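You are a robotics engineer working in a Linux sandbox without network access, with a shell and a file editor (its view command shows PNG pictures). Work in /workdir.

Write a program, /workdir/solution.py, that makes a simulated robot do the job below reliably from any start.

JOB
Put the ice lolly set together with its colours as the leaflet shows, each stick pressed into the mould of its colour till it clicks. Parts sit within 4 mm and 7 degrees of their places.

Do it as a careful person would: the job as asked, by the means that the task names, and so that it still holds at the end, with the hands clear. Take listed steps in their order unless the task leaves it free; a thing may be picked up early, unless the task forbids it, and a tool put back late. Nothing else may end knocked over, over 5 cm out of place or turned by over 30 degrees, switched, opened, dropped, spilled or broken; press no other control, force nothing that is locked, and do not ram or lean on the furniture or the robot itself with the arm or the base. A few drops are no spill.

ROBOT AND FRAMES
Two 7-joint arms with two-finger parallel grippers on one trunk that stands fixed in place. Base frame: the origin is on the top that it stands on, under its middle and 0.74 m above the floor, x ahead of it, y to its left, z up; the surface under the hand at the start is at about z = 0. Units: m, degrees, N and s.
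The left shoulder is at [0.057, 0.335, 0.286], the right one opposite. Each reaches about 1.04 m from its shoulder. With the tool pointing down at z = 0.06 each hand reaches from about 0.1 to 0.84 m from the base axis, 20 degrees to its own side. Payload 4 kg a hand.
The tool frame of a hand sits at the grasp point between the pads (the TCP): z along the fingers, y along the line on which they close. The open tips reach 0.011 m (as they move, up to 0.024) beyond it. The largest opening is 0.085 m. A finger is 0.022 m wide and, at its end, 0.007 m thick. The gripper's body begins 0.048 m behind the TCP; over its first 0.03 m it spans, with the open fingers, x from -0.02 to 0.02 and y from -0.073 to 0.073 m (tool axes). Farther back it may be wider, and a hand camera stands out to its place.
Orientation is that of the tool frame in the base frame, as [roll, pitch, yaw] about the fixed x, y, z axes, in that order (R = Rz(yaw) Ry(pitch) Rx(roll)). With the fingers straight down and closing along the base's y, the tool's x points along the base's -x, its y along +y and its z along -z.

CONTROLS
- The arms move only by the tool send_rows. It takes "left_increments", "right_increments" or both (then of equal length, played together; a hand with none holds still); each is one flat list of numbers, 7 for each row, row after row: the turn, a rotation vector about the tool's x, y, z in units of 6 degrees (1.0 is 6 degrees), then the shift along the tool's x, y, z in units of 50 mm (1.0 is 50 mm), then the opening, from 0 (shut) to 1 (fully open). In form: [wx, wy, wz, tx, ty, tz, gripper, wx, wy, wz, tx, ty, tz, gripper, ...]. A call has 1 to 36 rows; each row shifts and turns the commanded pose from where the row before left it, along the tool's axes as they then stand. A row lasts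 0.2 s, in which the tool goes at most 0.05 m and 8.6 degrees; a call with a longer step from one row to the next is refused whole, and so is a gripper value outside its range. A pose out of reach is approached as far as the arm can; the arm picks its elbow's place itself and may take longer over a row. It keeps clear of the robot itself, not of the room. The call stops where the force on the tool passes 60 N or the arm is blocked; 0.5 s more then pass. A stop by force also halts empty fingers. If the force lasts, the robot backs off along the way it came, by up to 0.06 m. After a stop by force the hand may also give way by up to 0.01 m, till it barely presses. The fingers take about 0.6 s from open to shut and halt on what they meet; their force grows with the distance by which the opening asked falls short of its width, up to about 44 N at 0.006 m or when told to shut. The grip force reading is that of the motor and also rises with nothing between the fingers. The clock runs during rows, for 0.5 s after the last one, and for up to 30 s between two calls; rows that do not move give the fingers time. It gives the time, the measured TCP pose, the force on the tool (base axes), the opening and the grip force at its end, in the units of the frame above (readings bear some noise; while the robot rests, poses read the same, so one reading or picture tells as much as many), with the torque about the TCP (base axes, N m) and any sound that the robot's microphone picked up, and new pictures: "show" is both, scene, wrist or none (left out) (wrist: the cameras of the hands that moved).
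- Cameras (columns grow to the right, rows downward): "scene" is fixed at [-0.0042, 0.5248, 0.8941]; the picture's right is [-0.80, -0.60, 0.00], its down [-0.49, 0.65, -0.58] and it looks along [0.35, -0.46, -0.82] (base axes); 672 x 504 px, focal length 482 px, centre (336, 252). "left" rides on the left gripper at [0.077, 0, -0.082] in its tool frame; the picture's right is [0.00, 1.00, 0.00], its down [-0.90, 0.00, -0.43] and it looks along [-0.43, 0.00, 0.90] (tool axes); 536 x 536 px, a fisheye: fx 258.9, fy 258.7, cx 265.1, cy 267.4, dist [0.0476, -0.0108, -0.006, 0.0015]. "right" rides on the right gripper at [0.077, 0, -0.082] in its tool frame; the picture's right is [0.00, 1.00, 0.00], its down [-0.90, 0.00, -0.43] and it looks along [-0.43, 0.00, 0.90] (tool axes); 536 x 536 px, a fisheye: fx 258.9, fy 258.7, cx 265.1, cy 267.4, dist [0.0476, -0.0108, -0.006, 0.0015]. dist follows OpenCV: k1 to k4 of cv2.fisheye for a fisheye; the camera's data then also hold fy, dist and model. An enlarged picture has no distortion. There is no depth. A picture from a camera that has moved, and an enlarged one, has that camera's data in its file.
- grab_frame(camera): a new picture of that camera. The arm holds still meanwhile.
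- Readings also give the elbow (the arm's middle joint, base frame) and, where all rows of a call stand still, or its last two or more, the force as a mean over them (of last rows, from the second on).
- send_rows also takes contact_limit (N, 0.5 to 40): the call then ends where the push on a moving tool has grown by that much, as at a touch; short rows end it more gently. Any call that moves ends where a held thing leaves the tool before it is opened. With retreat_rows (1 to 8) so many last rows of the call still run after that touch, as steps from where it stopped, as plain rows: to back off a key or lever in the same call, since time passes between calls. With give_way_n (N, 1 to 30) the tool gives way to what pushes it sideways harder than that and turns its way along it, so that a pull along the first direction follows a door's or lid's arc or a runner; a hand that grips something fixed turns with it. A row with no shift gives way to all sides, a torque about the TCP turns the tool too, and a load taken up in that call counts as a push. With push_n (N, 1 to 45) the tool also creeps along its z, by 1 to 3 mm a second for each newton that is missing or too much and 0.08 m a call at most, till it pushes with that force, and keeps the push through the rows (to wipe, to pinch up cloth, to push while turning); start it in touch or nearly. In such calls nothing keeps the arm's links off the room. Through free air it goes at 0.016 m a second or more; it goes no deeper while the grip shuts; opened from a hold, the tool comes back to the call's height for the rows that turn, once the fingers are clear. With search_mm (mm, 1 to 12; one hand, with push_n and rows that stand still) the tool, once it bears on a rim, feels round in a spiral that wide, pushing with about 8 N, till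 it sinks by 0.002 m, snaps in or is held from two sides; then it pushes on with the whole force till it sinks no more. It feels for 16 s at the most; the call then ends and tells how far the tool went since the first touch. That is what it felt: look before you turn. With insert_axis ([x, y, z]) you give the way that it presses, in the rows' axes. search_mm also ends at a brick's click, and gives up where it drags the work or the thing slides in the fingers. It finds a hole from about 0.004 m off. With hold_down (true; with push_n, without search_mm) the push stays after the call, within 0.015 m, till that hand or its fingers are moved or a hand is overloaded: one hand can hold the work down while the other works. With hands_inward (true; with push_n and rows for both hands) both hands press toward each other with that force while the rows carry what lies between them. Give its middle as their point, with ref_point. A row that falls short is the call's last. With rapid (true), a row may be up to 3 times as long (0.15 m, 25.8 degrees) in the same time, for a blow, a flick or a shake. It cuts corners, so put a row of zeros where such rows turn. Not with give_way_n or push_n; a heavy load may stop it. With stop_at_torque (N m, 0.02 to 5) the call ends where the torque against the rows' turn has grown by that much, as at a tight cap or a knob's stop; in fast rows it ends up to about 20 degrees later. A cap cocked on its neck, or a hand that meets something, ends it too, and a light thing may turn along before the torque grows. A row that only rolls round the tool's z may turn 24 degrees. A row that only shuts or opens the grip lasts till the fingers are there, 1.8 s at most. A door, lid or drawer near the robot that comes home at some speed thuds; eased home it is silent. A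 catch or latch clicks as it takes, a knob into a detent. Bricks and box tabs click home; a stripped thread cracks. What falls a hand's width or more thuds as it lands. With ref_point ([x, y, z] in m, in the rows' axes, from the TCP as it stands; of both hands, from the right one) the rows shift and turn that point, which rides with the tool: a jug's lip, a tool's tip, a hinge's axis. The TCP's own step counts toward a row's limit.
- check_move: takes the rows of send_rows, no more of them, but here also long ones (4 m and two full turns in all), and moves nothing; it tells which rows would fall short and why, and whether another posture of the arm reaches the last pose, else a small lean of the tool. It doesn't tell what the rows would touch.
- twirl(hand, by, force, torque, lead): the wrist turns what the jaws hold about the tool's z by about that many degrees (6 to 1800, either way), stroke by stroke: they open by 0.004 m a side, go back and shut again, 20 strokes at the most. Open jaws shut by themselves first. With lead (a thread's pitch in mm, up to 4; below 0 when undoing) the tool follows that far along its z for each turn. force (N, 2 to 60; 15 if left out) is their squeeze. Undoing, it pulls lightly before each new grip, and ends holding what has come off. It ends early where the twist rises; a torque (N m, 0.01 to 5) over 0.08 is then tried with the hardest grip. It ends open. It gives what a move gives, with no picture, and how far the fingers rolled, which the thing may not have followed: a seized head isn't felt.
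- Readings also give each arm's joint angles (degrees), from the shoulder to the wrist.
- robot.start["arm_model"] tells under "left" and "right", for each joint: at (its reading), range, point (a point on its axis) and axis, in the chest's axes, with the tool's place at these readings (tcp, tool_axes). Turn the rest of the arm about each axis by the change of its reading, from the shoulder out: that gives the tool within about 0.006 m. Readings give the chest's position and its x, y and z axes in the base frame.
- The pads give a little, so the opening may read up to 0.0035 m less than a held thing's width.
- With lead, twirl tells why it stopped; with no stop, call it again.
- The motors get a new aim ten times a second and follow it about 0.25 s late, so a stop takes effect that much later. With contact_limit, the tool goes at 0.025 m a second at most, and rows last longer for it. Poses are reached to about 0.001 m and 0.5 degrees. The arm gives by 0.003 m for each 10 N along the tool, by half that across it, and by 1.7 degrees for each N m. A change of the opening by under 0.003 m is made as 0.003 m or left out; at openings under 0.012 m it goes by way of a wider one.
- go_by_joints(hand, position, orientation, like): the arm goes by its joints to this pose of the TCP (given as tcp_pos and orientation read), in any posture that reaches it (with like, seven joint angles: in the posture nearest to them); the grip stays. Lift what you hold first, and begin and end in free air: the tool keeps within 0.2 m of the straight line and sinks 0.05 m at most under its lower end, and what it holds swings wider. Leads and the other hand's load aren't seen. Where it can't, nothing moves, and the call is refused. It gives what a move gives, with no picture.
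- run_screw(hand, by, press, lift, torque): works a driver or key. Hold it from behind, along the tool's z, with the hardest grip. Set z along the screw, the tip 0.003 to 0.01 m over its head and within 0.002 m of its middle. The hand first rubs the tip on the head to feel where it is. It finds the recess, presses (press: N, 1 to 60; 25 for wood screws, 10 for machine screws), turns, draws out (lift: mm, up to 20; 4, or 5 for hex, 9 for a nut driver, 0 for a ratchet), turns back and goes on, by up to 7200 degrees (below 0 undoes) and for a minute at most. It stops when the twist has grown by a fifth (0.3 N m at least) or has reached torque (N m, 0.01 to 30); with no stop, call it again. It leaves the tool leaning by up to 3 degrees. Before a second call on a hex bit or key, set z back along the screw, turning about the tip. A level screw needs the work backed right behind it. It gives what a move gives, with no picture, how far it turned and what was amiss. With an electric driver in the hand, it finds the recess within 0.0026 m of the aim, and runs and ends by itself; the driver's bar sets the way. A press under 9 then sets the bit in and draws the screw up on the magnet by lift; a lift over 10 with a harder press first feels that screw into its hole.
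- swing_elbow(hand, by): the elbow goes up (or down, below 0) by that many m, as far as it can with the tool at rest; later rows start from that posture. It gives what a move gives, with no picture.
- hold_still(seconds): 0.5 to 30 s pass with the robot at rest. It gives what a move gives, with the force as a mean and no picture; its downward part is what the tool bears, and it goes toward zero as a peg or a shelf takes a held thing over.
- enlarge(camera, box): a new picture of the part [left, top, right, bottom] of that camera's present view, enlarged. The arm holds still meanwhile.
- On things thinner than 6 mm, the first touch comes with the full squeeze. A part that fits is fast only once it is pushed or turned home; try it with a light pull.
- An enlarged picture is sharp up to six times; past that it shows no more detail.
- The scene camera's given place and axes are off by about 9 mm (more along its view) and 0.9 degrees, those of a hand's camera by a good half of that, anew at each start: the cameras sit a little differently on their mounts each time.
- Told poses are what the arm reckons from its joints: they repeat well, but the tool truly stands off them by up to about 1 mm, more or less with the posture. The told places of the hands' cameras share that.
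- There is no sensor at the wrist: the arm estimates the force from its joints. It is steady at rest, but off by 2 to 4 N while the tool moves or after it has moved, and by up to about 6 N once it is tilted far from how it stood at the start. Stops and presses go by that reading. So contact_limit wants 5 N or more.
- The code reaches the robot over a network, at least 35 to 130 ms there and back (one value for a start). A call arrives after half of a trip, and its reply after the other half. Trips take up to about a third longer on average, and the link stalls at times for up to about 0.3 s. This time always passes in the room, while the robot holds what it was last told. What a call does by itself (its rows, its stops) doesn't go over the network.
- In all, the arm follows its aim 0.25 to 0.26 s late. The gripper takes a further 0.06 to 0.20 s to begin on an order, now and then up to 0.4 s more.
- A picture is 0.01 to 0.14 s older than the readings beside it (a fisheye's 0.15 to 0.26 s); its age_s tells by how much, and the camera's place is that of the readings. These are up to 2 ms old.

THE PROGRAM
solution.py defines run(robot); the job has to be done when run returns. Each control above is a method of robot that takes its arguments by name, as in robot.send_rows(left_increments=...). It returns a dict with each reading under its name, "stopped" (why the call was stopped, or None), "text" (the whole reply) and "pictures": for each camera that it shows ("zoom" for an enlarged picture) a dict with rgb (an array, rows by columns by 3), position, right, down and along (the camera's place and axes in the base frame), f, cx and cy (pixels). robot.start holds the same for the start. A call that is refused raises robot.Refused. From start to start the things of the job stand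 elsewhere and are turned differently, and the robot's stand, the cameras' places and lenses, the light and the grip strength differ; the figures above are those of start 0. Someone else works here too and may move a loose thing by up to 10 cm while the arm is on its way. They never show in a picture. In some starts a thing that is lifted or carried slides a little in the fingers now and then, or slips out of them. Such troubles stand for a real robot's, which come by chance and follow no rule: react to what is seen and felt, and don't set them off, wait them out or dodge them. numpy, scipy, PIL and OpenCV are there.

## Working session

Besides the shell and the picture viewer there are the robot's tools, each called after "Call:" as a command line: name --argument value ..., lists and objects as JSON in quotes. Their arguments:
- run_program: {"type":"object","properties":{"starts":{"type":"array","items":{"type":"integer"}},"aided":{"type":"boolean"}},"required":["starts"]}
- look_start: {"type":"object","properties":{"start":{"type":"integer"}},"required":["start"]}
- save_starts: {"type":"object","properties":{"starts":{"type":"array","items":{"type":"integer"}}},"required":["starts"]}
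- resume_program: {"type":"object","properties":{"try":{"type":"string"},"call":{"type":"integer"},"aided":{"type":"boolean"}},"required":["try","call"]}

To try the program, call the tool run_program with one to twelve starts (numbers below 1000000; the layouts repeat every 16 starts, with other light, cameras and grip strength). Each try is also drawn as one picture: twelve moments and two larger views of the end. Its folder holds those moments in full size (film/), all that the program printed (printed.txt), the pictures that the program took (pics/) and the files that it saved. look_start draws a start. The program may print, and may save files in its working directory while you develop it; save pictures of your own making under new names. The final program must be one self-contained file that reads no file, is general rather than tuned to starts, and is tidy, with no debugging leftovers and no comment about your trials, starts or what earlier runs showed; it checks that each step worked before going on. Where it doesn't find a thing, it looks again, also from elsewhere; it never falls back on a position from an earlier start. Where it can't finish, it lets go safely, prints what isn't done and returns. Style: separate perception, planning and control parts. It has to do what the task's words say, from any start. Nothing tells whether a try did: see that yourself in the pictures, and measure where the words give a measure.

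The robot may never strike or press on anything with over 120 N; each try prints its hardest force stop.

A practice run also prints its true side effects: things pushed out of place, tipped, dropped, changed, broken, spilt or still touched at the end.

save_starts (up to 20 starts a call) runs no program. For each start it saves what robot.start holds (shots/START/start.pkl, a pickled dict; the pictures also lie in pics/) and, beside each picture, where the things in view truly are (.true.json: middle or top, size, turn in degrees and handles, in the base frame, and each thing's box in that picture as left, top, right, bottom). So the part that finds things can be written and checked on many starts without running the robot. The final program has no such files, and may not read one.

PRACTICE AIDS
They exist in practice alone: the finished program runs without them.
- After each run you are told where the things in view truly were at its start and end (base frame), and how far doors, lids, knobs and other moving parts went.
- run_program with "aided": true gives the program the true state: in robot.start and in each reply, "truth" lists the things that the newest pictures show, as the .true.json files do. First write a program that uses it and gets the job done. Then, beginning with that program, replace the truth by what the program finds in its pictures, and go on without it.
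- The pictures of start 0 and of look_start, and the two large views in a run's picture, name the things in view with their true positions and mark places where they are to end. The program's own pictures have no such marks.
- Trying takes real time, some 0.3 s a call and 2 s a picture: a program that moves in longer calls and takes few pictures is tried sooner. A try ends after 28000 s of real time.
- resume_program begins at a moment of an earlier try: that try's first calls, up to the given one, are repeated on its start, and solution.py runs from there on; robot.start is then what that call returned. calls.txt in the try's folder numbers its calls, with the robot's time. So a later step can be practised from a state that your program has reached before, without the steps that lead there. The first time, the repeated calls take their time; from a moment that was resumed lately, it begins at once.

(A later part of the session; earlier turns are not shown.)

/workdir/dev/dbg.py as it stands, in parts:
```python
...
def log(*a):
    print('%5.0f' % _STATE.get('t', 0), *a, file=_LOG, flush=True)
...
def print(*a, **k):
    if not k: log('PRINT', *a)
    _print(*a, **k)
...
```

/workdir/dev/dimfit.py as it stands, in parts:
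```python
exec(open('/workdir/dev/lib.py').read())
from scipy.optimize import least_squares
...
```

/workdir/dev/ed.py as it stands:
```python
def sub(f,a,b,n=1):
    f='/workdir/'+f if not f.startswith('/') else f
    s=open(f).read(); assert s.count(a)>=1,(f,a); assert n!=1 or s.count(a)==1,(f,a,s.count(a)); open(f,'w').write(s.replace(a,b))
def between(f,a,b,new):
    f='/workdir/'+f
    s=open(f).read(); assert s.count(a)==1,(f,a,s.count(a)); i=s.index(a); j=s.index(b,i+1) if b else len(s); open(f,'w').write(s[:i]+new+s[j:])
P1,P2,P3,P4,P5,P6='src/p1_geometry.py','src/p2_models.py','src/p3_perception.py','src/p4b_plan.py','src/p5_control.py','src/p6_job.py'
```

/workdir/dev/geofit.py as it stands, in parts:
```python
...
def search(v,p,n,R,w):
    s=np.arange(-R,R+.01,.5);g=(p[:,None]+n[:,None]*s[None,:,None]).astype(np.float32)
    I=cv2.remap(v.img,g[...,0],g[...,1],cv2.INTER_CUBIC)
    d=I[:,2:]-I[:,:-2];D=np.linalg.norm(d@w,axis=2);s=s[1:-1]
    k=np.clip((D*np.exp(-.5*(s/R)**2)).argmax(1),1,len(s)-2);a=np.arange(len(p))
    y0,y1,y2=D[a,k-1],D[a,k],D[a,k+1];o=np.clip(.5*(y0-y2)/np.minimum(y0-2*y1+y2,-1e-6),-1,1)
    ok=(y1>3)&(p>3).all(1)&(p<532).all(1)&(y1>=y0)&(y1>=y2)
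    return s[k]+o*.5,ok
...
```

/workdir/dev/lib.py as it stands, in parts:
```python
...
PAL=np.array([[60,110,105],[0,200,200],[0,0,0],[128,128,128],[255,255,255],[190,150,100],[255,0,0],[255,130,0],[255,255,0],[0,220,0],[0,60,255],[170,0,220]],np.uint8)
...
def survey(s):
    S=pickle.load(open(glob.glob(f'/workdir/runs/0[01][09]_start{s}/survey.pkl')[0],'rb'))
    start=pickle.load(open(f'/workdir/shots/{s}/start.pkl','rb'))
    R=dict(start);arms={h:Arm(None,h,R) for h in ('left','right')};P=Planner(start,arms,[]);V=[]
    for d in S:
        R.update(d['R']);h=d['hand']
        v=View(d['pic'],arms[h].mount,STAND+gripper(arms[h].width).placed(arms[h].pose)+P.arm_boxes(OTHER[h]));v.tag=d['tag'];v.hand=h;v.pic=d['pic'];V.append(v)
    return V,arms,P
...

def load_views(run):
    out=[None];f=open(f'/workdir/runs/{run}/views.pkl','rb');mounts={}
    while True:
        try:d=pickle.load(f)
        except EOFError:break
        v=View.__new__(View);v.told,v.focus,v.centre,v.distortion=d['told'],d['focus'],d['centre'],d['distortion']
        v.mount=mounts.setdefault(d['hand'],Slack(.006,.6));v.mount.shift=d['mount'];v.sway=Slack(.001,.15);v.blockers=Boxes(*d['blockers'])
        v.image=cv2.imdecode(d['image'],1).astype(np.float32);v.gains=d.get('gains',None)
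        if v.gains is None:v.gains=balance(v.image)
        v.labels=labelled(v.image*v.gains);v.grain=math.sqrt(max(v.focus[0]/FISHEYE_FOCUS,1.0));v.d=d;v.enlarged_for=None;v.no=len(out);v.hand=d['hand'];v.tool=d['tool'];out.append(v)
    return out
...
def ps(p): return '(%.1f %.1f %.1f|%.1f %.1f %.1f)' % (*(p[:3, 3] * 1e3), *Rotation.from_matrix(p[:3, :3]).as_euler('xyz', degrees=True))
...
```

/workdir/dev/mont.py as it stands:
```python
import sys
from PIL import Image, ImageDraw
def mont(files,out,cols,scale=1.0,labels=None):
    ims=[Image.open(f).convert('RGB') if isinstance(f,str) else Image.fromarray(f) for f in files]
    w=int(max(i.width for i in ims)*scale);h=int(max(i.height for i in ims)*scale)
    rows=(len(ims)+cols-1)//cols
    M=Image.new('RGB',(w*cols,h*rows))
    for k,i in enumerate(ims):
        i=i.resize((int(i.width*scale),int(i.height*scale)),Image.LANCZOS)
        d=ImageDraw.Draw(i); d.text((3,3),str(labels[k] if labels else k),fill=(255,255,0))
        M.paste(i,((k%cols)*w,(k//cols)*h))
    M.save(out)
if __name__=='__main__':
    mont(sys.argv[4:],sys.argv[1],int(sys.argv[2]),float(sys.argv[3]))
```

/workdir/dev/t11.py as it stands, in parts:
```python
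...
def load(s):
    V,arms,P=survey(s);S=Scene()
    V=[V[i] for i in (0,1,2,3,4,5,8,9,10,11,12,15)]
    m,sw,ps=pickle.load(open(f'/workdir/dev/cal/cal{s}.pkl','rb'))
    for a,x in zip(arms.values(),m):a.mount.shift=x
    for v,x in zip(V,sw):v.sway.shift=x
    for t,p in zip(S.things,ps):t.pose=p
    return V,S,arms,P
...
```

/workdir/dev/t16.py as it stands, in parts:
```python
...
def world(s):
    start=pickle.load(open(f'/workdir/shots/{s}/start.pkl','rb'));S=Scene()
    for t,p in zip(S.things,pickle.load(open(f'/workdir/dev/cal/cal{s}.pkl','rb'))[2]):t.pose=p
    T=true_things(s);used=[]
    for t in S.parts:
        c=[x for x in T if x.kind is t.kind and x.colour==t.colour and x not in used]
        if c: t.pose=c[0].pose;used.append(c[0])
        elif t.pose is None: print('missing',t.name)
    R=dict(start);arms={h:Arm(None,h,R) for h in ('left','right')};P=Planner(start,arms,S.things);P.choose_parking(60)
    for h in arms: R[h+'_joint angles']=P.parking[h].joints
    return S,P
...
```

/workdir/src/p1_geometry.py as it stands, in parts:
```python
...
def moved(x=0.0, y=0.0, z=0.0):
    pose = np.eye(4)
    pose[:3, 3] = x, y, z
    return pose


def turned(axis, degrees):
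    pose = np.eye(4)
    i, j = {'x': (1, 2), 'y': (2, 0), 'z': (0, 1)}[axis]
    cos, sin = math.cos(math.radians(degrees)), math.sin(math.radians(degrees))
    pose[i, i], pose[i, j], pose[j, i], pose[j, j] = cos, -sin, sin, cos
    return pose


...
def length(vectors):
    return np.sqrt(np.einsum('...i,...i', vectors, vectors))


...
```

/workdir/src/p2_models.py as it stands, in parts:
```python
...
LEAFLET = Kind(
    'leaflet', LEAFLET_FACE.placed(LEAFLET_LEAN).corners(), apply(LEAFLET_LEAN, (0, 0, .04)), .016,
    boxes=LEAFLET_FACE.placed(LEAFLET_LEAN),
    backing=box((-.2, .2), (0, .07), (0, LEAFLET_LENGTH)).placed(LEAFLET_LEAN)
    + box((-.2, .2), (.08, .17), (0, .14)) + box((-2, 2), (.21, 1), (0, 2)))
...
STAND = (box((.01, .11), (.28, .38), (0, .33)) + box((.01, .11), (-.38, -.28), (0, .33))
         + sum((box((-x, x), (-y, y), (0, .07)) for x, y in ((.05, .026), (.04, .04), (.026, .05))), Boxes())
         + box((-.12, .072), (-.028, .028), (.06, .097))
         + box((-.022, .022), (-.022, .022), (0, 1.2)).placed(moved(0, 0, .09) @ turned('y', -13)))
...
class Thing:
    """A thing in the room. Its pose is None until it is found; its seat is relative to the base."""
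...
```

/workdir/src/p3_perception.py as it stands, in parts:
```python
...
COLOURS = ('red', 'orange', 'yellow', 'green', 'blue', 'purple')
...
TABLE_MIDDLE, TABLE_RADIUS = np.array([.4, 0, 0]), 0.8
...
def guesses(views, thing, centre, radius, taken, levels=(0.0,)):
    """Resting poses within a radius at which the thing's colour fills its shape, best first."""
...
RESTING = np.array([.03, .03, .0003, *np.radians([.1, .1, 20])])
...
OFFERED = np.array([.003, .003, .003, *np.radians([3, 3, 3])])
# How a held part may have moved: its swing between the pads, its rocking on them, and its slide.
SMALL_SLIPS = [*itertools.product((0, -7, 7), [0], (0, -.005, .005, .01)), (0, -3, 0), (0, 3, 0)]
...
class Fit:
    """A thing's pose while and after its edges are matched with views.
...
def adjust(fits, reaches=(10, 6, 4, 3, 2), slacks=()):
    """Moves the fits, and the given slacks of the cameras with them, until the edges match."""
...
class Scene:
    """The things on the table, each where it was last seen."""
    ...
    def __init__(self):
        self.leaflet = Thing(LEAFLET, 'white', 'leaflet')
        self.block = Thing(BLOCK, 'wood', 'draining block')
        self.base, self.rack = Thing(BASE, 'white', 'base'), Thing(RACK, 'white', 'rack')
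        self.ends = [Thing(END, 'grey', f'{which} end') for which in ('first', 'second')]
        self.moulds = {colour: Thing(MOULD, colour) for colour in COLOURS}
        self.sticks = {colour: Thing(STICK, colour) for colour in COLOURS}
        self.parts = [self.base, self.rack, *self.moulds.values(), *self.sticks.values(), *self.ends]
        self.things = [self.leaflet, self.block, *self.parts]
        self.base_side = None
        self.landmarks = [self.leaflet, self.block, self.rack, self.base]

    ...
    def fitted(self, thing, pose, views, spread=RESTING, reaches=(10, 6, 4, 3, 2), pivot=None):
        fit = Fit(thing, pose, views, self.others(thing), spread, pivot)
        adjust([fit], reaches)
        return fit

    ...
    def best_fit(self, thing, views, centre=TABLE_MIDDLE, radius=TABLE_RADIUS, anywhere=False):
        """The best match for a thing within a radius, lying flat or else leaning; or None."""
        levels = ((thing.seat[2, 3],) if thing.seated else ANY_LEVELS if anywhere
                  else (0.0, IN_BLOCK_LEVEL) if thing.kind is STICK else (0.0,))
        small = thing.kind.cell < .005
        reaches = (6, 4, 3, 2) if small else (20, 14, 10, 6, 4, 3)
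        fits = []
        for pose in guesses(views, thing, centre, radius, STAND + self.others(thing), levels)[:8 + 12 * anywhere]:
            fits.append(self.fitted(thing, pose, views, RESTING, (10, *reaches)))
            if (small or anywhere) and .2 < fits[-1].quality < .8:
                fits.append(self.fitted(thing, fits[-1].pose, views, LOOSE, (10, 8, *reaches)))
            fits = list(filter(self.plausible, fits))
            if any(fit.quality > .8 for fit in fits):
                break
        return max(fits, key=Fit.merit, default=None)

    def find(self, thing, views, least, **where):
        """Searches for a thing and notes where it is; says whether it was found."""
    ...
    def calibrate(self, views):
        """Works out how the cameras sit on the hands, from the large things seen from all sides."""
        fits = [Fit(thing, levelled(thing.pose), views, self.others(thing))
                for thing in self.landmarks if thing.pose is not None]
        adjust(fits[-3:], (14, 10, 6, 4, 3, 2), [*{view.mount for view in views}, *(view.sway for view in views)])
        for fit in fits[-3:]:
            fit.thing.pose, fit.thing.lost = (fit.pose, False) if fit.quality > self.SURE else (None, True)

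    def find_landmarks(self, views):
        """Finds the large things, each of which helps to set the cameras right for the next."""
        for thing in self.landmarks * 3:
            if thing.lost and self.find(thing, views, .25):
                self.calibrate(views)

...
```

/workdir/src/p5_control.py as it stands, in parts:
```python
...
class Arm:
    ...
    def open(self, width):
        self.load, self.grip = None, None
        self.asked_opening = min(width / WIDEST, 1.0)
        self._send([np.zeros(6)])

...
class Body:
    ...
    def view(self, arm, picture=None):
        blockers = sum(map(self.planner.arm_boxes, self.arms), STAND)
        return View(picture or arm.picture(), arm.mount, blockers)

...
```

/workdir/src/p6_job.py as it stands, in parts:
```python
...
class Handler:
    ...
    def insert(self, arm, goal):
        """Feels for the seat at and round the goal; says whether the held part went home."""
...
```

View /workdir/runs/018_start7/film.png

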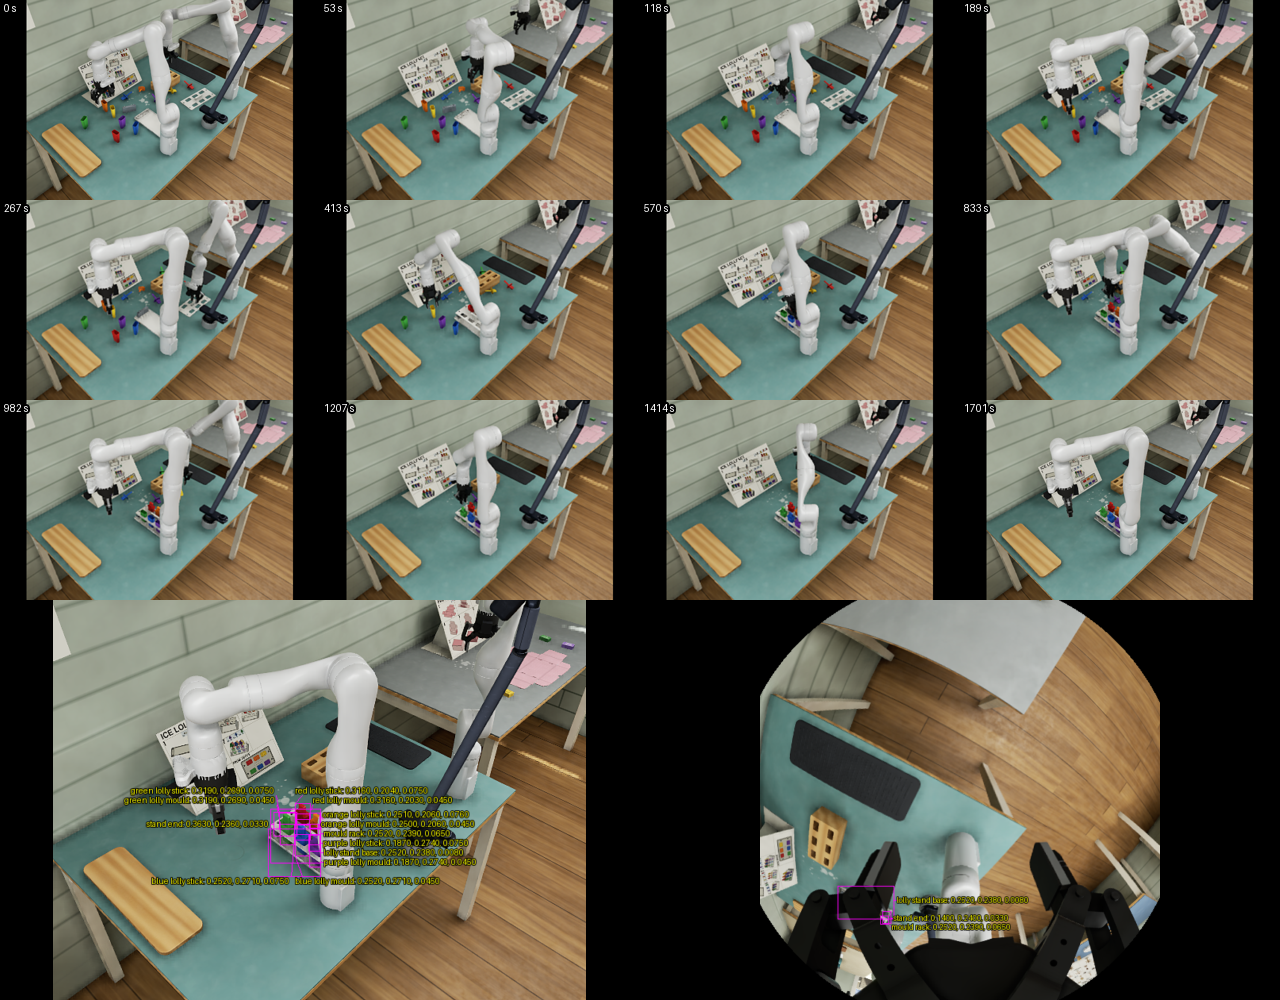

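```bash
cd /workdir; cat > dev/summ.py <<'E'
import sys,re,glob
for d in sorted(glob.glob(f'/workdir/runs/{sys.argv[1]}_*'),key=lambda d:int(d.split('start')[1])):
    L=open(d+'/log.txt').read().split('\n');cur=None;out=[];n=0;snap=False;F=0
    for l in L:
        m=re.search(r'PLAN #\d+ (\w+ \w+|rack)',l)
        if m: cur=m.group(1)
        if '  insert (' in l: n=0;snap=''
        if 'send' in l and 'contact_limit' in l:
            n+=1
            if 'snap' in l or 'click' in l: snap=re.search(r"limit': (\d+)",l).group(1)
        m=re.search(r' F \[(.*?)\]',l)
        if m: F=max(F,max(abs(float(x)) for x in m.group(1).split()))
        if 'inserted' in l and ('stick' in cur or n>1): out.append(f"{cur[0]}{cur.split()[-1][0]}{'' if 'True' in l else '!FAIL'}:{n}"+(f"/{snap or 'NOSNAP'}" if 'stick' in cur else ''))
    print(d.split('start')[1],' '.join(out),'Fmax',F,'thud',sum('thud' in l for l in L),'ref',sum('REFUSED' in l for l in L),[l.strip() for l in L if 'END' in l])
E
python dev/summ.py 018; sed -n '199,212p' runs/018_start7/log.txt | cut -c1-170;  sed -n '160,177p' runs/018_start7/log.txt | cut -c1-170; sed -n '244,268p' runs/018_start7/log.txt | cut -c1-170
```

```text
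0 rr:2 os:2/25 rs:2/25 ys:1/6 bs:1/6 gs:2/25 ps:1/6 Fmax 4.1 thud 0 ref 1 ['1131 END real 1237 cpu 190']
1 os:2/25 rs:1/6 ys:2/25 bs:2/25 gs:1/6 ps:2/25 Fmax 7.1 thud 0 ref 2 ['1174 END real 1309 cpu 247']
2 se:2 rr:3 os:2/25 rs:1/6 ys:1/6 bs:2/25 gs:2/25 ps:1/6 Fmax 5.3 thud 1 ref 1 ['1176 END real 1216 cpu 169']
3 rr:7 os:1/6 rs:1/6 ys:1/6 bs:1/6 gs:1/6 ps:2/25 Fmax 2.7 thud 0 ref 0 ['1043 END real 1162 cpu 177']
7 om:3 pm!FAIL:14 os:2/25 rs:2/25 ys:2/25 bs:2/25 gs:1/6 ps:2/25 Fmax 6.1 thud 0 ref 1 ['1701 END real 1614 cpu 359']
8  Fmax 0 thud 0 ref 0 ['74 END real 372 cpu 76']
9 os:1/6 rs:1/6 ys:1/6 bs:2/25 gs:1/6 ps:1/6 Fmax 5.5 thud 0 ref 0 ['1158 END real 1259 cpu 195']
10 rr:6 gm:2 os:2/25 rs:1/6 ys:1/6 bs:2/25 gs:2/25 ps:1/6 Fmax 4.4 thud 1 ref 1 ['1452 END real 1489 cpu 287']
11 os:3/25 rs:2/25 ys:1/6 bs:2/25 gs:2/25 ps:1/6 Fmax 5.6 thud 0 ref 2 ['1246 END real 1300 cpu 196']
14 rr:2 os:2/25 rs:1/6 ys:2/25 bs:1/6 gs:1/6 ps:1/6 Fmax 5.5 thud 0 ref 1 ['1125 END real 1217 cpu 176']
  701 PLAN #443 orange stick ('0.8', None, None, 'right p0 lean1 pen0') 0.1s
  719    held orange stick v121 q0.81 f1.00 n86 (249.3 202.8 206.4|0.7 6.2 178.8) shift [ 2.8 -1.8 -1.   0.6  0.7  0.4 -0. ] 0.7s
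  719    seated orange mould v121 q0.73 f0.87 n139 (249.8 203.5 4.9|0.0 -0.4 179.4) shift [ 1.2 -1.3 -0.1 -0.   0.4  0.1  0.1] 
  724    held orange stick v123 q0.79 f0.96 n87 (249.9 203.4 154.1|-0.4 -0.9 179.5) shift [-0.3 -0.6  0.9 -0.4  1.  -0.1  0. ] 0.7s
  724    seated orange mould v123 q0.66 f0.89 n77 (250.3 203.5 4.9|-0.2 0.0 179.5) shift [ 1.3 -1.6 -0.1  0.2 -0.   0.2  0. ] 
  728   insert (250.4 203.6 149.6|-0.1 0.2 179.4) goal (250.3 203.2 85.0|0.0 0.0 179.3)
  735    #460 send r {'contact_limit': 6.0} [252.7 204.6 119. ] F [-0.7 -1.2  2.9] w12.0 row 7 : 
  738    #461 send r {'contact_limit': 25} [255.4 206.1 117.8] F [-0.3 -1.4  3.8] w12.0 row 11 :  heard: snap
  738   inserted True [ 4.   2.  -0.1]
  740    refit rack v125 q0.86 f1.00 n249 (250.8 237.7 50.3|-0.0 -0.0 179.0) shift [ 1.4 -0.1 -0.4  0.   0.  -0.3 -0.1] 
  740    seated orange stick v125 q0.86 f0.95 n139 (250.9 205.6 83.2|-0.2 -1.3 178.9) shift [ 0.9  0.9 -1.8  0.2  1.3 -0.  -0.1] 
  740    seated orange stick v125 q0.86 f0.96 n139 (251.0 205.6 82.4|-0.1 -1.7 179.0) shift [ 1.2  0.9 -2.6  0.1  1.7 -0.   0.1] 
  740 PLAN #465 red stick ('4.2', 'left p2 lean1 pen0', 'right p0 lean68 pen0', 'right p0 lean0 pen0') 0.7s
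  757    refit red stick v127 q0.86 f0.93 n170 (320.7 -210.3 10.9|105.4 -0.1 -92.1) shift [-5.   0.1 -4.3 -0.1  0.6  0.   0.2] 
  568    refit rack v101 q0.89 f0.82 n311 (249.4 237.0 50.4|-0.0 0.1 179.3) shift [-0.9 -0.9 -0.3  0.  -0.1 -0.4  0.1] 
  570   insert (184.5 271.4 65.1|0.1 -0.4 -0.8) goal (183.8 270.8 5.0|0.0 0.0 -0.7)
  577    #346 send l {'contact_limit': 6.0} [190.1 271.1  88.6] F [-2.  -0.7  1. ] w25.6 row 10 : 
  578    #347 send l {'contact_limit': 10} [190.4 271.2  88.6] F [-2.2  0.6  1.1] w25.6 row 4 : 
  586    #353 send l {'contact_limit': 6.0} [190.1 271.2  88.4] F [-1.8 -0.4  1.1] w25.6 row 10 : 
  588    #354 send l {'contact_limit': 10} [190.4 271.2  88.4] F [-2.8 -0.5  1.9] w25.6 row 4 : 
  594    #360 send l {'contact_limit': 6.0} [194.3 271.6 137.4] F [-1.9 -1.4  2. ] w25.6 row 2 : 
  600    #364 send l {'contact_limit': 6.0} [188.1 271.9  88.6] F [-1.4 -0.6  2.3] w25.6 row 11 : 
  601    #365 send l {'contact_limit': 10} [188.9 271.8  88.3] F [-1.9 -0.2  2.3] w25.6 row 4 : 
  609    #371 send l {'contact_limit': 6.0} [190.6 274.5  88.4] F [-2.5 -1.2  1.6] w25.6 row 11 : 
  610    #372 send l {'contact_limit': 10} [190.8 274.3  88.4] F [-1.9 -1.9  1.4] w25.6 row 4 : 
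  617    #378 send l {'contact_limit': 6.0} [191.3 268.5 139.4] F [-1.8 -0.6  1.8] w25.6 row 2 : 
  624    #384 send l {'contact_limit': 6.0} [190.4 271.8  88.2] F [-2.9 -0.4  1.5] w25.6 row 10 : 
  625    #385 send l {'contact_limit': 10} [190.9 271.8  88.2] F [-2.7  0.   2. ] w25.6 row 3 : 
  633    #391 send l {'contact_limit': 6.0} [190.5 271.3  88.1] F [-2.3 -1.4  1.7] w25.6 row 10 : 
  635    #392 send l {'contact_limit': 10} [190.8 271.3  88.2] F [-3.6 -1.5  2.3] w25.6 row 3 : 
  636   inserted False [-0.  -0.2 56.9]
  638 PRINT Trying again: the purple mould did not go home.
  895 PLAN #559 yellow stick ('4.1', None, 'right p1 lean47 pen1', 'right p1 lean0 pen1') 0.4s
  910    held yellow stick v155 q0.39 f0.29 n46 (498.3 141.6 146.4|-24.7 -10.3 -37.4) shift [ 1.7 -1.6 -0.7 -7.7 -3.5  2.3  0.1] 1.6s
  910    held yellow stick v157 q0.86 f0.99 n133 (493.1 122.6 121.8|38.5 7.2 -26.8) shift [ 8.2 -2.6 -0.3 -8.4 -4.1  0.2 -0.3] 1.5s
  917    held yellow stick v159 q0.83 f0.87 n320 (493.3 121.7 122.4|38.5 6.7 -26.2) shift [-1.   0.2 -0.3 -0.6 -0.1 -0.4 -0.5] 1.4s
  923    #575 send r {'contact_limit': 6.0} [486.3 100.  149.9] F [-0.5 -1.1  1.5] w47.5 
  927    held yellow stick v161 q0.75 f0.76 n122 (497.9 132.8 119.2|48.8 6.8 -25.9) shift [ 0.8  0.   0.8 -0.3 -3.3 -0.2  0.1] 0.5s
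  927 PLAN #580 yellow stick ('0.6', None, None, 'right p1 lean11 pen0') 0.1s
  942    held yellow stick v163 q0.66 f0.72 n126 (185.2 203.7 204.8|0.3 1.1 177.9) shift [-1.7 -0.3  0.4 -1.1 -0.1 -0.7 -0.1] 0.8s
  942    seated yellow mould v163 q0.66 f0.69 n165 (185.0 204.3 4.7|0.2 -0.3 178.6) shift [ 1.1 -0.9 -0.3 -0.2  0.3  1.   0.1] 
  947    held yellow stick v165 q0.72 f0.74 n132 (185.2 204.6 155.0|-3.8 -1.0 177.2) shift [-3.1  0.8 -0.2 -2.   3.9  0.5  0.1] 0.7s
  947    seated yellow mould v165 q0.85 f0.93 n204 (185.1 205.2 4.9|-0.3 -0.1 178.7) shift [ 1.  -0.5 -0.1  0.3  0.1  1.1 -0.3] 
  950   insert (185.1 204.8 149.8|-0.0 -0.2 177.7) goal (185.3 204.8 85.0|0.0 0.0 177.6)
  952    #591 send r {'contact_limit': 14.0} [184.7 210.8 175.4] F [ 0.2 -0.9  2.9] w26.0 row 8 : 
  952 PRINT Trying again: the right arm does not get where it should.
  961    #594 send r {'contact_limit': 6.0} [285.2 -53.2  91.1] F [-0.2  0.4  1.1] w26.0 row 25 : 
  964 LOCATE yellow stick
  964  look_at [280. -60.   0.]
  976    best yellow stick v167 q0.80 f0.91 n133 (284.7 -55.1 55.7|-0.1 0.5 134.8) shift [-1.  -0.1 -6.1 -0.3 -0.4  1.3 -0.4] 1.8s
  976 PLAN #604 yellow stick ('1.1', 'right p0 lean1 pen0', None, 'right p0 lean0 pen0') 0.4s
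  982    refit yellow stick v169 q0.77 f0.76 n141 (284.3 -55.0 55.5|-0.0 -0.0 135.1) shift [-0.3  0.1 -0.5  0.   0.   0.4 -0.6] 
  986    refit yellow stick v171 q0.82 f0.75 n314 (284.2 -54.8 55.1|-0.0 -0.0 135.1) shift [-0.1  0.2 -0.9  0.   0.   0.  -0.8] 
  990    #616 send r {'contact_limit': 6.0} [284.1 -54.4  87.9] F [ 1.1 -0.9  2.4] w34.3 
  993 PLAN #618 yellow stick ('0.8', None, None, 'right p0 lean0 pen0') 0.1s
  998    held yellow stick v173 q0.80 f0.92 n100 (182.3 205.3 203.3|-0.1 0.0 177.5) shift [-1.7  1.1  1.3  0.3 -0.1  0.1  0.1] 0.7s
  998    seated yellow mould v173 q0.73 f0.85 n128 (186.2 204.2 4.5|0.0 0.4 179.6) shift [ 1.5 -1.2 -0.5 -0.  -0.4  2.  -0. ] 
```

```bash
cd /workdir; head -9 runs/017_start8/log.txt | cut -c1-150; cat > /tmp/t35.py <<'E'
import sys;sys.path.insert(0,'/workdir/dev')
from lib import *
for run in ('017_start8','018_start8'):
    V=load_views(run)[1:13];print(run,[tuple((v.told[:3,3]*100).round().astype(int).tolist()) for v in V])
im=np.vstack([np.hstack([cv2.resize(np.clip(v.image,0,255).astype(np.uint8),(300,300)) for v in V[i:i+4]]) for i in (0,4,8)]);cv2.imwrite('/tmp/m.png',im[...,::-1])
E
python /tmp/t35.py
```

```text
   74    best leaflet v12 q0.28 f0.29 n660 (802.9 -174.2 1.0|0.0 -0.0 16.8) shift [13.2  4.7  0.   0.   0.   3.6 -0.1] 1.9s
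   74   calibrated [array([ 4.9,  3.1, 12.7,  0.7, -0.3,  0.5]), array([-4.9, -1.2, -0.4, -0.1,  0.2, -0.2])]
   74    best draining block v12 q0.39 f0.29 n1210 (471.1 -504.0 -0.1|0.0 0.0 91.2) shift [-0.9  0.1 -0.1 -0.   0.   0.8  0.1] 1.6s
   74   calibrated [array([ 3.8, -2.6,  9. ,  0.3, -0. , -0.1]), array([  3.9,   2.8, -12.2,  -0. ,   0.1,   0.2])]
   74    best rack v12 q0.96 f0.97 n1034 (239.6 -573.0 0.8|-0.0 0.0 172.5) shift [ 1.6 -3.   0.8  0.  -0.   2.2 -0.4] 0.6s
   74   calibrated [array([ 3.2, -4. , 10. ,  0.2,  0.1, -0. ]), array([  3.3,   3. , -11.8,   0. ,   0.2,   0.2])]
   74    best base v12 q0.82 f0.76 n1805 (280.2 -229.0 0.8|-0.0 -0.1 3.5) shift [ 0.2  3.   0.8  0.  -0.1 -0.4 -0.4] 0.6s
   74   calibrated [array([ 3.7, -4.7,  9.9,  0.1,  0. , -0.1]), array([  2.5,   2. , -12.4,  -0.2,   0.1,   0.2])]
   74    best leaflet v12 q0.23 f0.19 n930 (634.5 -164.5 1.1|0.0 -0.0 -98.0) shift [ 14.  -23.2   0.1  -0.   -0.    5.2   0. ] 2.1s
017_start8 [(47, -4, 37), (38, -60, 32), (42, -18, 45), (46, 10, 45), (33, -23, 44), (27, -4, 41), (44, -33, 48), (42, 18, 45), (46, -10, 45), (33, 23, 44), (27, 4, 41), (44, 33, 48)]
018_start8 [(47, -4, 37), (38, -60, 32), (42, -18, 45), (46, 10, 45), (33, -23, 44), (27, -4, 41), (44, -33, 48), (42, 18, 45), (46, -10, 45), (33, 23, 44), (27, 4, 41), (44, 33, 48)]
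```

View /tmp/m.png

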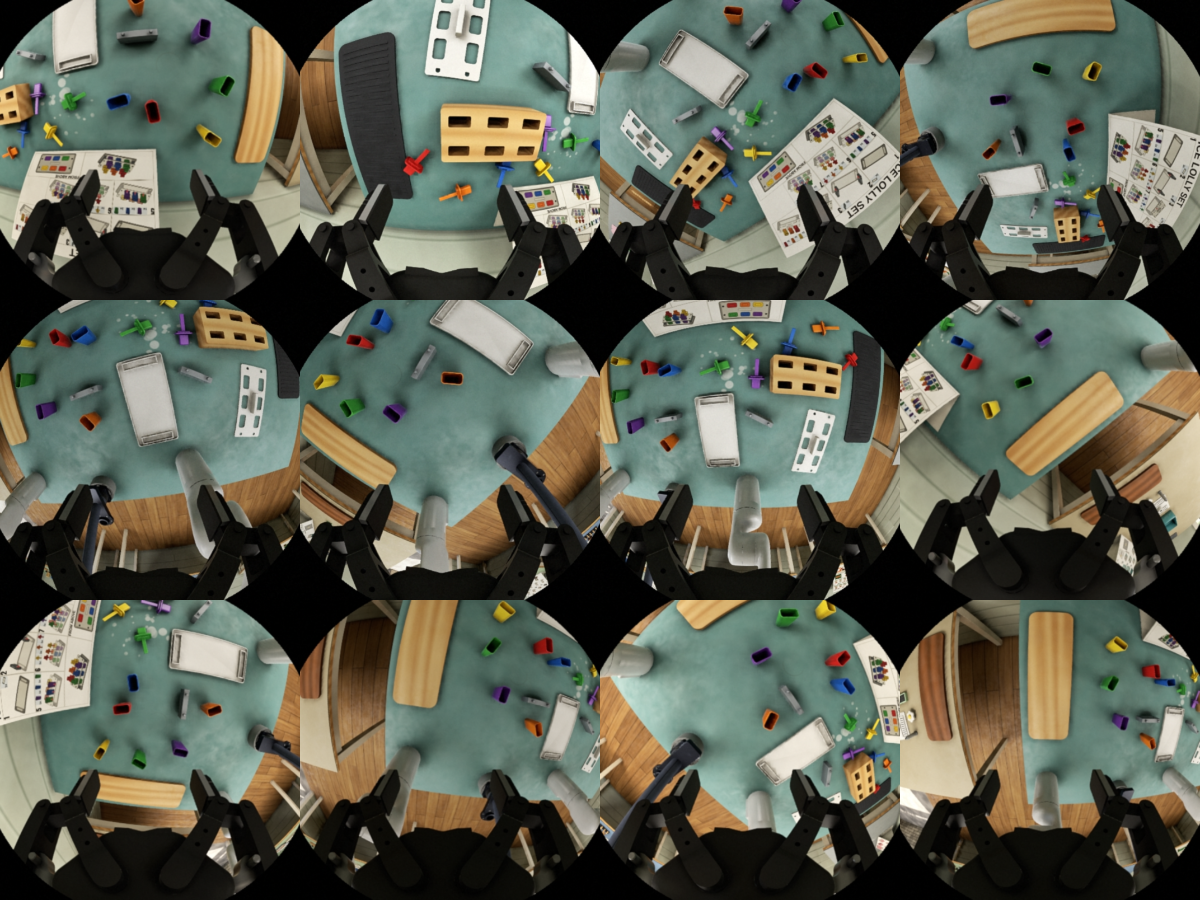

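```bash
cd /workdir; cat > /tmp/t36.py <<'E'
import sys;sys.path.insert(0,'/workdir/dev')
from lib import *
print([ps(pickle.load(open(f'/workdir/dev/cal/cal{s}.pkl','rb'))[2][0])[1:-1].replace('|',' ').split()[0:6:1][0::5]+ps(pickle.load(open(f'/workdir/dev/cal/cal{s}.pkl','rb'))[2][0]).split()[1:2] for s in range(16)])
V=load_views('017_start8');true=V[-1].d['things']['leaflet'][0];print(ps(true));m={v.hand:v.d['mount'] for v in V[20:]}
V=load_views('018_start8')[1:13]
for v in V: v.mount.shift=m[v.hand]
S=Scene()
G=guesses(V,S.leaflet,TABLE_MIDDLE,TABLE_RADIUS,STAND)
for g in G: print(ps(g),'%.2f'%S.fitted(S.leaflet,g,V,RESTING,(10,20,14,10,6,4,3)).quality)
print('true',S.fitted(S.leaflet,true,V).quality)
im=np.hstack([cv2.resize(PAL[V[i].labels],(400,400)) for i in (0,2,3)]);cv2.imwrite('/tmp/m.png',im[...,::-1])
E
python /tmp/t36.py; sed -n 1,127p src/p3_perception.py
```

```text
[['641.8', '-88.1', '27.8'], ['620.2', '-86.0', '123.6'], ['646.7', '-90.1', '-61.8'], ['644.1', '-89.3', '49.3'], ['354.2', '-1.1', '274.0'], ['633.0', '-90.4', '222.0'], ['382.7', '3.6', '287.1'], ['633.9', '-88.9', '183.4'], ['645.2', '-89.0', '-222.1'], ['589.4', '-91.3', '142.8'], ['634.7', '-93.1', '195.1'], ['586.9', '-87.7', '0.1'], ['397.5', '-0.4', '301.7'], ['620.5', '-89.9', '70.1'], ['626.0', '-86.2', '82.3'], ['620.7', '-89.9', '70.8']]
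(645.7 -222.1 2.7|0.1 0.2 -88.8)
(620.8 -139.5 1.0|0.0 0.0 -103.3) 0.21
(621.9 -295.7 1.0|0.0 0.0 -67.1) 0.15
(243.4 -291.4 1.0|0.0 0.0 9.9) 0.16
true 0.8529391037916507


# ======================================================================================
# Perception
# ======================================================================================

COLOURS = ('red', 'orange', 'yellow', 'green', 'blue', 'purple')
LABELS = ('table', 'dull', 'dark', 'grey', 'white', 'wood') + COLOURS
DARK = LABELS.index('dark')
TABLE_RGB = np.array([85.0, 115.0, 108.0])
# For each label: its hues and its least strength, once the picture is balanced on the table top.
HUES = {'dull': (150, 230, .04), 'table': (150, 230, .07), 'wood': (38, 85, .09), 'red': (-15, 38, .15),
        'orange': (38, 63, .30), 'yellow': (68, 115, .19), 'green': (115, 166, .16),
        'blue': (222, 280, .15), 'purple': (280, 345, .10)}
# What else a surface of each colour may look like, in shade or in glare.
LOOKALIKES = {'white': {'grey': .5}, 'grey': {'white': .1, 'dull': .4}, 'wood': {'orange': .6, 'yellow': .3},
              'red': {'orange': .1}, 'orange': {'red': .3, 'wood': .2, 'yellow': .1},
              'yellow': {'orange': .2, 'wood': .3}}
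OTHER_THING = -0.4
FISHEYE_FOCUS = 260.0
TABLE_MIDDLE, TABLE_RADIUS = np.array([.4, 0, 0]), 0.8
# The heights on which a part may have come to rest: table, draining hole, board, rack or block.
IN_BLOCK_LEVEL = 0.006
ANY_LEVELS = (0.0, IN_BLOCK_LEVEL, .016, .03, .056)


def balance(image):
    """The gains for red, green and blue that give the table top its usual colour."""
    hue, saturation, value = cv2.split(cv2.cvtColor(image / 255, cv2.COLOR_RGB2HSV))
    table = (hue > 130) & (hue < 205) & (saturation > .12) & (saturation < .55) & (value > .15)
    return np.float32(TABLE_RGB / np.median(image[table], axis=0) if table.sum() > 2000 else (1, 1, 1))


def chroma(image):
    """The brightness of each pixel, how red it is against green, and how yellow against blue."""
    red, green, blue = cv2.split(image)
    total = red + green + blue + 15
    return total, (red - green) / total, ((red + green) / 2 - blue) / total


def labelled(image):
    """The label of each pixel of a balanced picture."""
    total, a, b = chroma(image)
    hue, strength = np.degrees(np.arctan2(b, a)), np.hypot(a, b)
    labels = np.where(total > 480, LABELS.index('white'), LABELS.index('grey')).astype(np.uint8)
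    for name, (first, last, least) in HUES.items():
        labels[((hue - first) % 360 < last - first) & (strength > least)] = LABELS.index(name)
    labels[(total < 75) | (total < 130) & (labels <= LABELS.index('grey'))] = DARK
    return labels


def likeness(colour):
    """How much each label speaks for a colour, from -1 to 1."""
    known = {'table': -1.0, 'dull': -1.0, 'dark': 0.0, **LOOKALIKES.get(colour, {}), colour: 1.0}
    return np.array([known.get(label, OTHER_THING) for label in LABELS], np.float32)


class Slack:
    """How far a camera truly is from its told place, in its own axes."""

    def __init__(self, metres, degrees):
        self.spread = np.repeat([metres, math.radians(degrees)], 3)
        self.shift = np.zeros(6)


class View:
    """One picture, with its camera and with the robot's own parts that may be in the way."""

    def __init__(self, picture, mount, blockers, gains=None):
        self.told = framed(picture['position'], picture['along'], np.array(picture['down']))
        self.focus = np.array([picture['f'], picture.get('fy', picture['f'])])
        self.centre = np.array([picture['cx'], picture['cy']]) - 0.5
        self.distortion = picture.get('dist')
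        self.mount, self.sway, self.blockers = mount, Slack(.001, .15), blockers
        self.image = cv2.GaussianBlur(picture['rgb'].astype(np.float32), (0, 0), 0.7)
        self.gains = balance(self.image) if gains is None else gains
        self.labels = labelled(self.image * self.gains)
        self.grain = math.sqrt(max(self.focus[0] / FISHEYE_FOCUS, 1.0))
        self.enlarged_for = None

    @property
    def pose(self):
        return self.told @ twist(self.mount.shift + self.sway.shift)

    def pixels(self, points):
        local = apply(inverse(self.pose), points)
        off_axis = np.maximum(length(local[..., :2]), 1e-9)
        angle = np.minimum(np.arctan2(off_axis, local[..., 2]), 1.5)
        if self.distortion is None:
            radius = np.tan(angle)
        else:
            radius = angle * np.polyval([*self.distortion[::-1], 1.0], angle ** 2)
        return local[..., :2] * (radius / off_axis)[..., None] * self.focus + self.centre

    def framing(self, pixels, border=0):
        return ((pixels > border) & (pixels < np.array(self.labels.shape[::-1]) - 1 - border)).all(-1)

    def square_round(self, points):
        """The left, top, right and bottom of a square of the picture that shows the points."""
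        pixels, size = self.pixels(points), len(self.labels)
        half = np.clip(np.ptp(pixels, axis=0).max() / 2 + 12, 55, size / 2)
        middle = np.clip((pixels.min(0) + pixels.max(0)) / 2, half, size - half)
        return [int(side) for side in (*middle - half, *middle + half)]

    def labels_at(self, points):
        pixels = self.pixels(points)
        inside = self.framing(pixels)
        columns, rows = np.rint(pixels * inside[:, None]).astype(int).T
        return np.where(inside, self.labels[rows, columns], DARK)

    def hidden(self, points, others):
        """Which points lie behind or in the other boxes, or behind or close by the robot."""
        boxes = self.blockers + others
        eye = self.pose[:3, 3]
        start = boxes.local(eye)
        ends = boxes.local(points)
        rays = ends - start + 1e-12
        middle, half = -start / rays, boxes.halves / np.abs(rays)
        enter, leave = (middle - half).max(-1), (middle + half).min(-1)
        short = 1 - .006 / length(points - eye)[:, None]
        behind = (enter > 0) & (enter < leave) & (enter < short)
        margins = np.where(np.arange(len(boxes.halves)) < len(self.blockers.halves), .0015, -.0015)
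        return (behind | ((np.abs(ends) - boxes.halves).max(-1) < margins)).any(1)


def evidence(views, colour, points):
    """How much the views agree that there is that colour at the points, from -1 to 1."""
```

View /tmp/m.png

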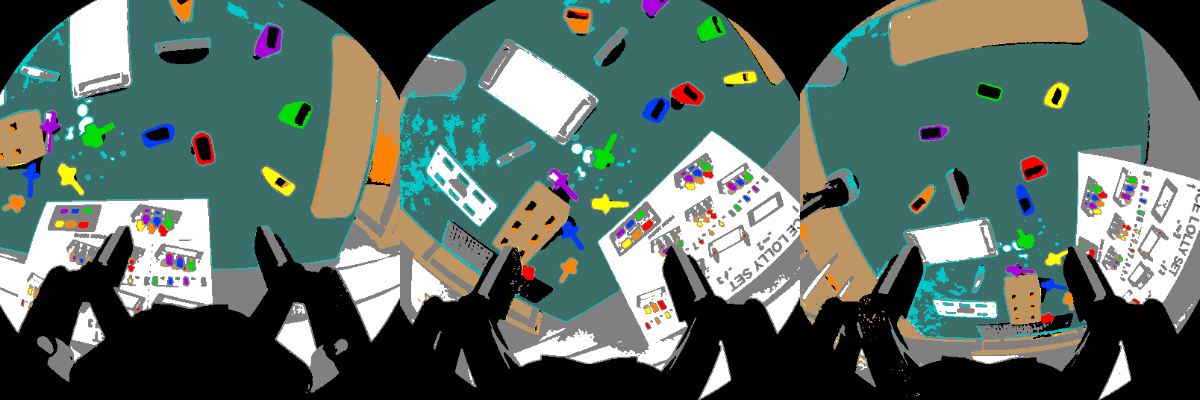

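```bash
cd /workdir; cp -r src bak/ctx6b_run018; cat > /tmp/t37.py <<'E'
import sys;sys.path.insert(0,'/workdir/dev')
from lib import *
def cases():
    for s in range(16):
        yield f's{s}',s,lambda s=s:[v for v in survey(s)[0]][:12]
    for d in sorted(glob.glob('/workdir/runs/018_*')+glob.glob('/workdir/runs/019_*')+glob.glob('/workdir/runs/02*')):
        r=d.split('/')[-1]
        def get(r=r):
            V=load_views(r,12)[1:13]
            for v in V: v.mount.shift=np.zeros(6)
            return V
        yield r,int(r.split('start')[1])%16,get
for k,(n,s,get) in enumerate(cases()):
    if k%2!=int(sys.argv[1]) or len(sys.argv)>2 and not n.startswith(sys.argv[2]): continue
    V=get();S=Scene();t0=time.time();S.find_landmarks(V);T=pickle.load(open(f'/workdir/dev/cal/cal{s}.pkl','rb'))[2]
    o=[]
    for t,p in zip(S.things[:4],T): o.append('%s %s'%(t.name[:4],'LOST' if t.lost else '%.0f/%.2f'%(1e3*length((t.pose-p)[:3,3]),S.fitted(t,t.pose,V,RESTING,(3,2)).quality)))
    print(n,*o,'%.0fs'%(time.time()-t0),flush=True)
E
sed -i 's/^def load_views(run):/def load_views(run,most=10**6):/; s/^    while True:\n        try:d=pickle/XX/' dev/lib.py; python - <<'E'
s=open('/workdir/dev/lib.py').read();s=s.replace("mounts={}\n    while True:","mounts={}\n    while len(out)<=most:");open('/workdir/dev/lib.py','w').write(s)
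exec(open('/workdir/dev/ed.py').read())
sub(P3,"              'yellow': {'orange': .2, 'wood': .3}}","              'yellow': {'orange': .2, 'wood': .3},\n              'paper': {'white': 1.0, 'grey': .5, **dict.fromkeys(COLOURS, .3)}}")
sub(P3,"Thing(LEAFLET, 'white', 'leaflet')","Thing(LEAFLET, 'paper', 'leaflet')")
sub(P3,"""                break
        return max(fits, key=Fit.merit, default=None)
""","""                break
        best = max(fits, key=Fit.merit, default=None)
        for along, across, turn in () if small or best is None else SHAKES:
            if best.quality < self.SURE:
                pose = best.pose @ moved(along * thing.kind.radius, across * thing.kind.radius) @ turned('z', turn)
                fit = self.fitted(thing, pose, views, RESTING, (30, 20, *reaches))
                best = max(filter(self.plausible, (best, fit)), key=Fit.merit)
        return best
""")
sub(P3,"# How a held part may have moved","# Other starts for a poor match: along and across the thing in units of its radius, and turned.\nSHAKES = [(0, 0, 0), *itertools.product((0, -.12, .12, -.24, .24), (0, -.06, .06), (-10, 10))]\n# How a held part may have moved")
between(P3,"        adjust(fits[-3:]","    def find_landmarks",'''        adjust(fits[-3:], (14, 10, 6, 4, 3, 2), [*{view.mount for view in views}, *(view.sway for view in views)])
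        for fit in fits[:-3]:
            adjust([fit])
        for fit in fits:
            fit.thing.pose, fit.thing.lost = (fit.pose, False) if fit.quality > self.SURE else (None, True)

''')
E
export OMP_NUM_THREADS=1; python /tmp/t37.py 0 > /tmp/a0 2>&1 & OMP_NUM_THREADS=1 python /tmp/t37.py 1 > /tmp/a1 2>&1; wait; cat /tmp/a0 /tmp/a1
```

```text
s0 leaf 3/0.97 drai 1/0.98 base 1/0.96 rack 1/0.98 16s
s2 leaf 3/0.94 drai 1/0.84 base 1/0.95 rack 2/0.98 6s
s4 leaf 3/0.94 drai 1/0.87 base 1/0.94 rack 1/0.98 18s
s6 leaf 3/0.97 drai 1/0.98 base 1/0.89 rack 1/0.99 16s
s8 leaf 3/0.96 drai 1/0.97 base 0/0.92 rack 2/0.97 15s
s10 leaf 2/0.93 drai 1/0.98 base 1/0.91 rack 1/0.99 15s
s12 leaf 3/0.97 drai 1/0.97 base 0/0.96 rack 1/0.98 8s
s14 leaf 2/0.93 drai 2/0.98 base 1/0.90 rack 2/0.98 8s
018_start0 leaf 5/0.98 drai 1/0.98 base 0/0.97 rack 1/0.99 16s
018_start10 leaf 2/0.93 drai 1/0.98 base 0/0.91 rack 1/0.99 17s
018_start14 leaf 3/0.93 drai 1/0.98 base 1/0.92 rack 1/0.99 15s
018_start3 leaf 4/0.96 drai 1/0.98 base 0/0.95 rack 1/0.99 14s
018_start8 leaf 4/0.95 drai 1/0.97 base 1/0.91 rack 1/0.97 13s
s1 leaf 2/0.96 drai 1/0.98 base 0/0.89 rack 1/0.99 16s
s3 leaf 3/0.97 drai 1/0.98 base 1/0.94 rack 2/0.98 8s
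s5 leaf 3/0.95 drai 1/0.81 base 1/0.89 rack 1/0.99 8s
s7 leaf 3/0.95 drai 1/0.98 base 1/0.88 rack 1/0.99 15s
s9 leaf 3/0.97 drai 1/0.99 base 0/0.92 rack 1/0.98 8s
s11 leaf 2/0.96 drai 1/0.98 base 0/0.91 rack 1/0.99 17s
s13 leaf 3/0.96 drai 1/0.88 base 1/0.91 rack 2/0.99 10s
s15 leaf 2/0.92 drai 1/0.87 base 1/0.91 rack 1/0.99 16s
018_start1 leaf 3/0.96 drai 1/0.98 base 1/0.88 rack 1/0.99 8s
018_start11 leaf 3/0.97 drai 1/0.99 base 1/0.88 rack 1/0.99 17s
018_start2 leaf 3/0.96 drai 1/0.85 base 0/0.97 rack 1/0.98 8s
018_start7 leaf 4/0.95 drai 1/0.98 base 1/0.87 rack 1/0.99 14s
018_start9 leaf 3/0.97 drai 1/0.99 base 1/0.93 rack 1/0.99 15s
```

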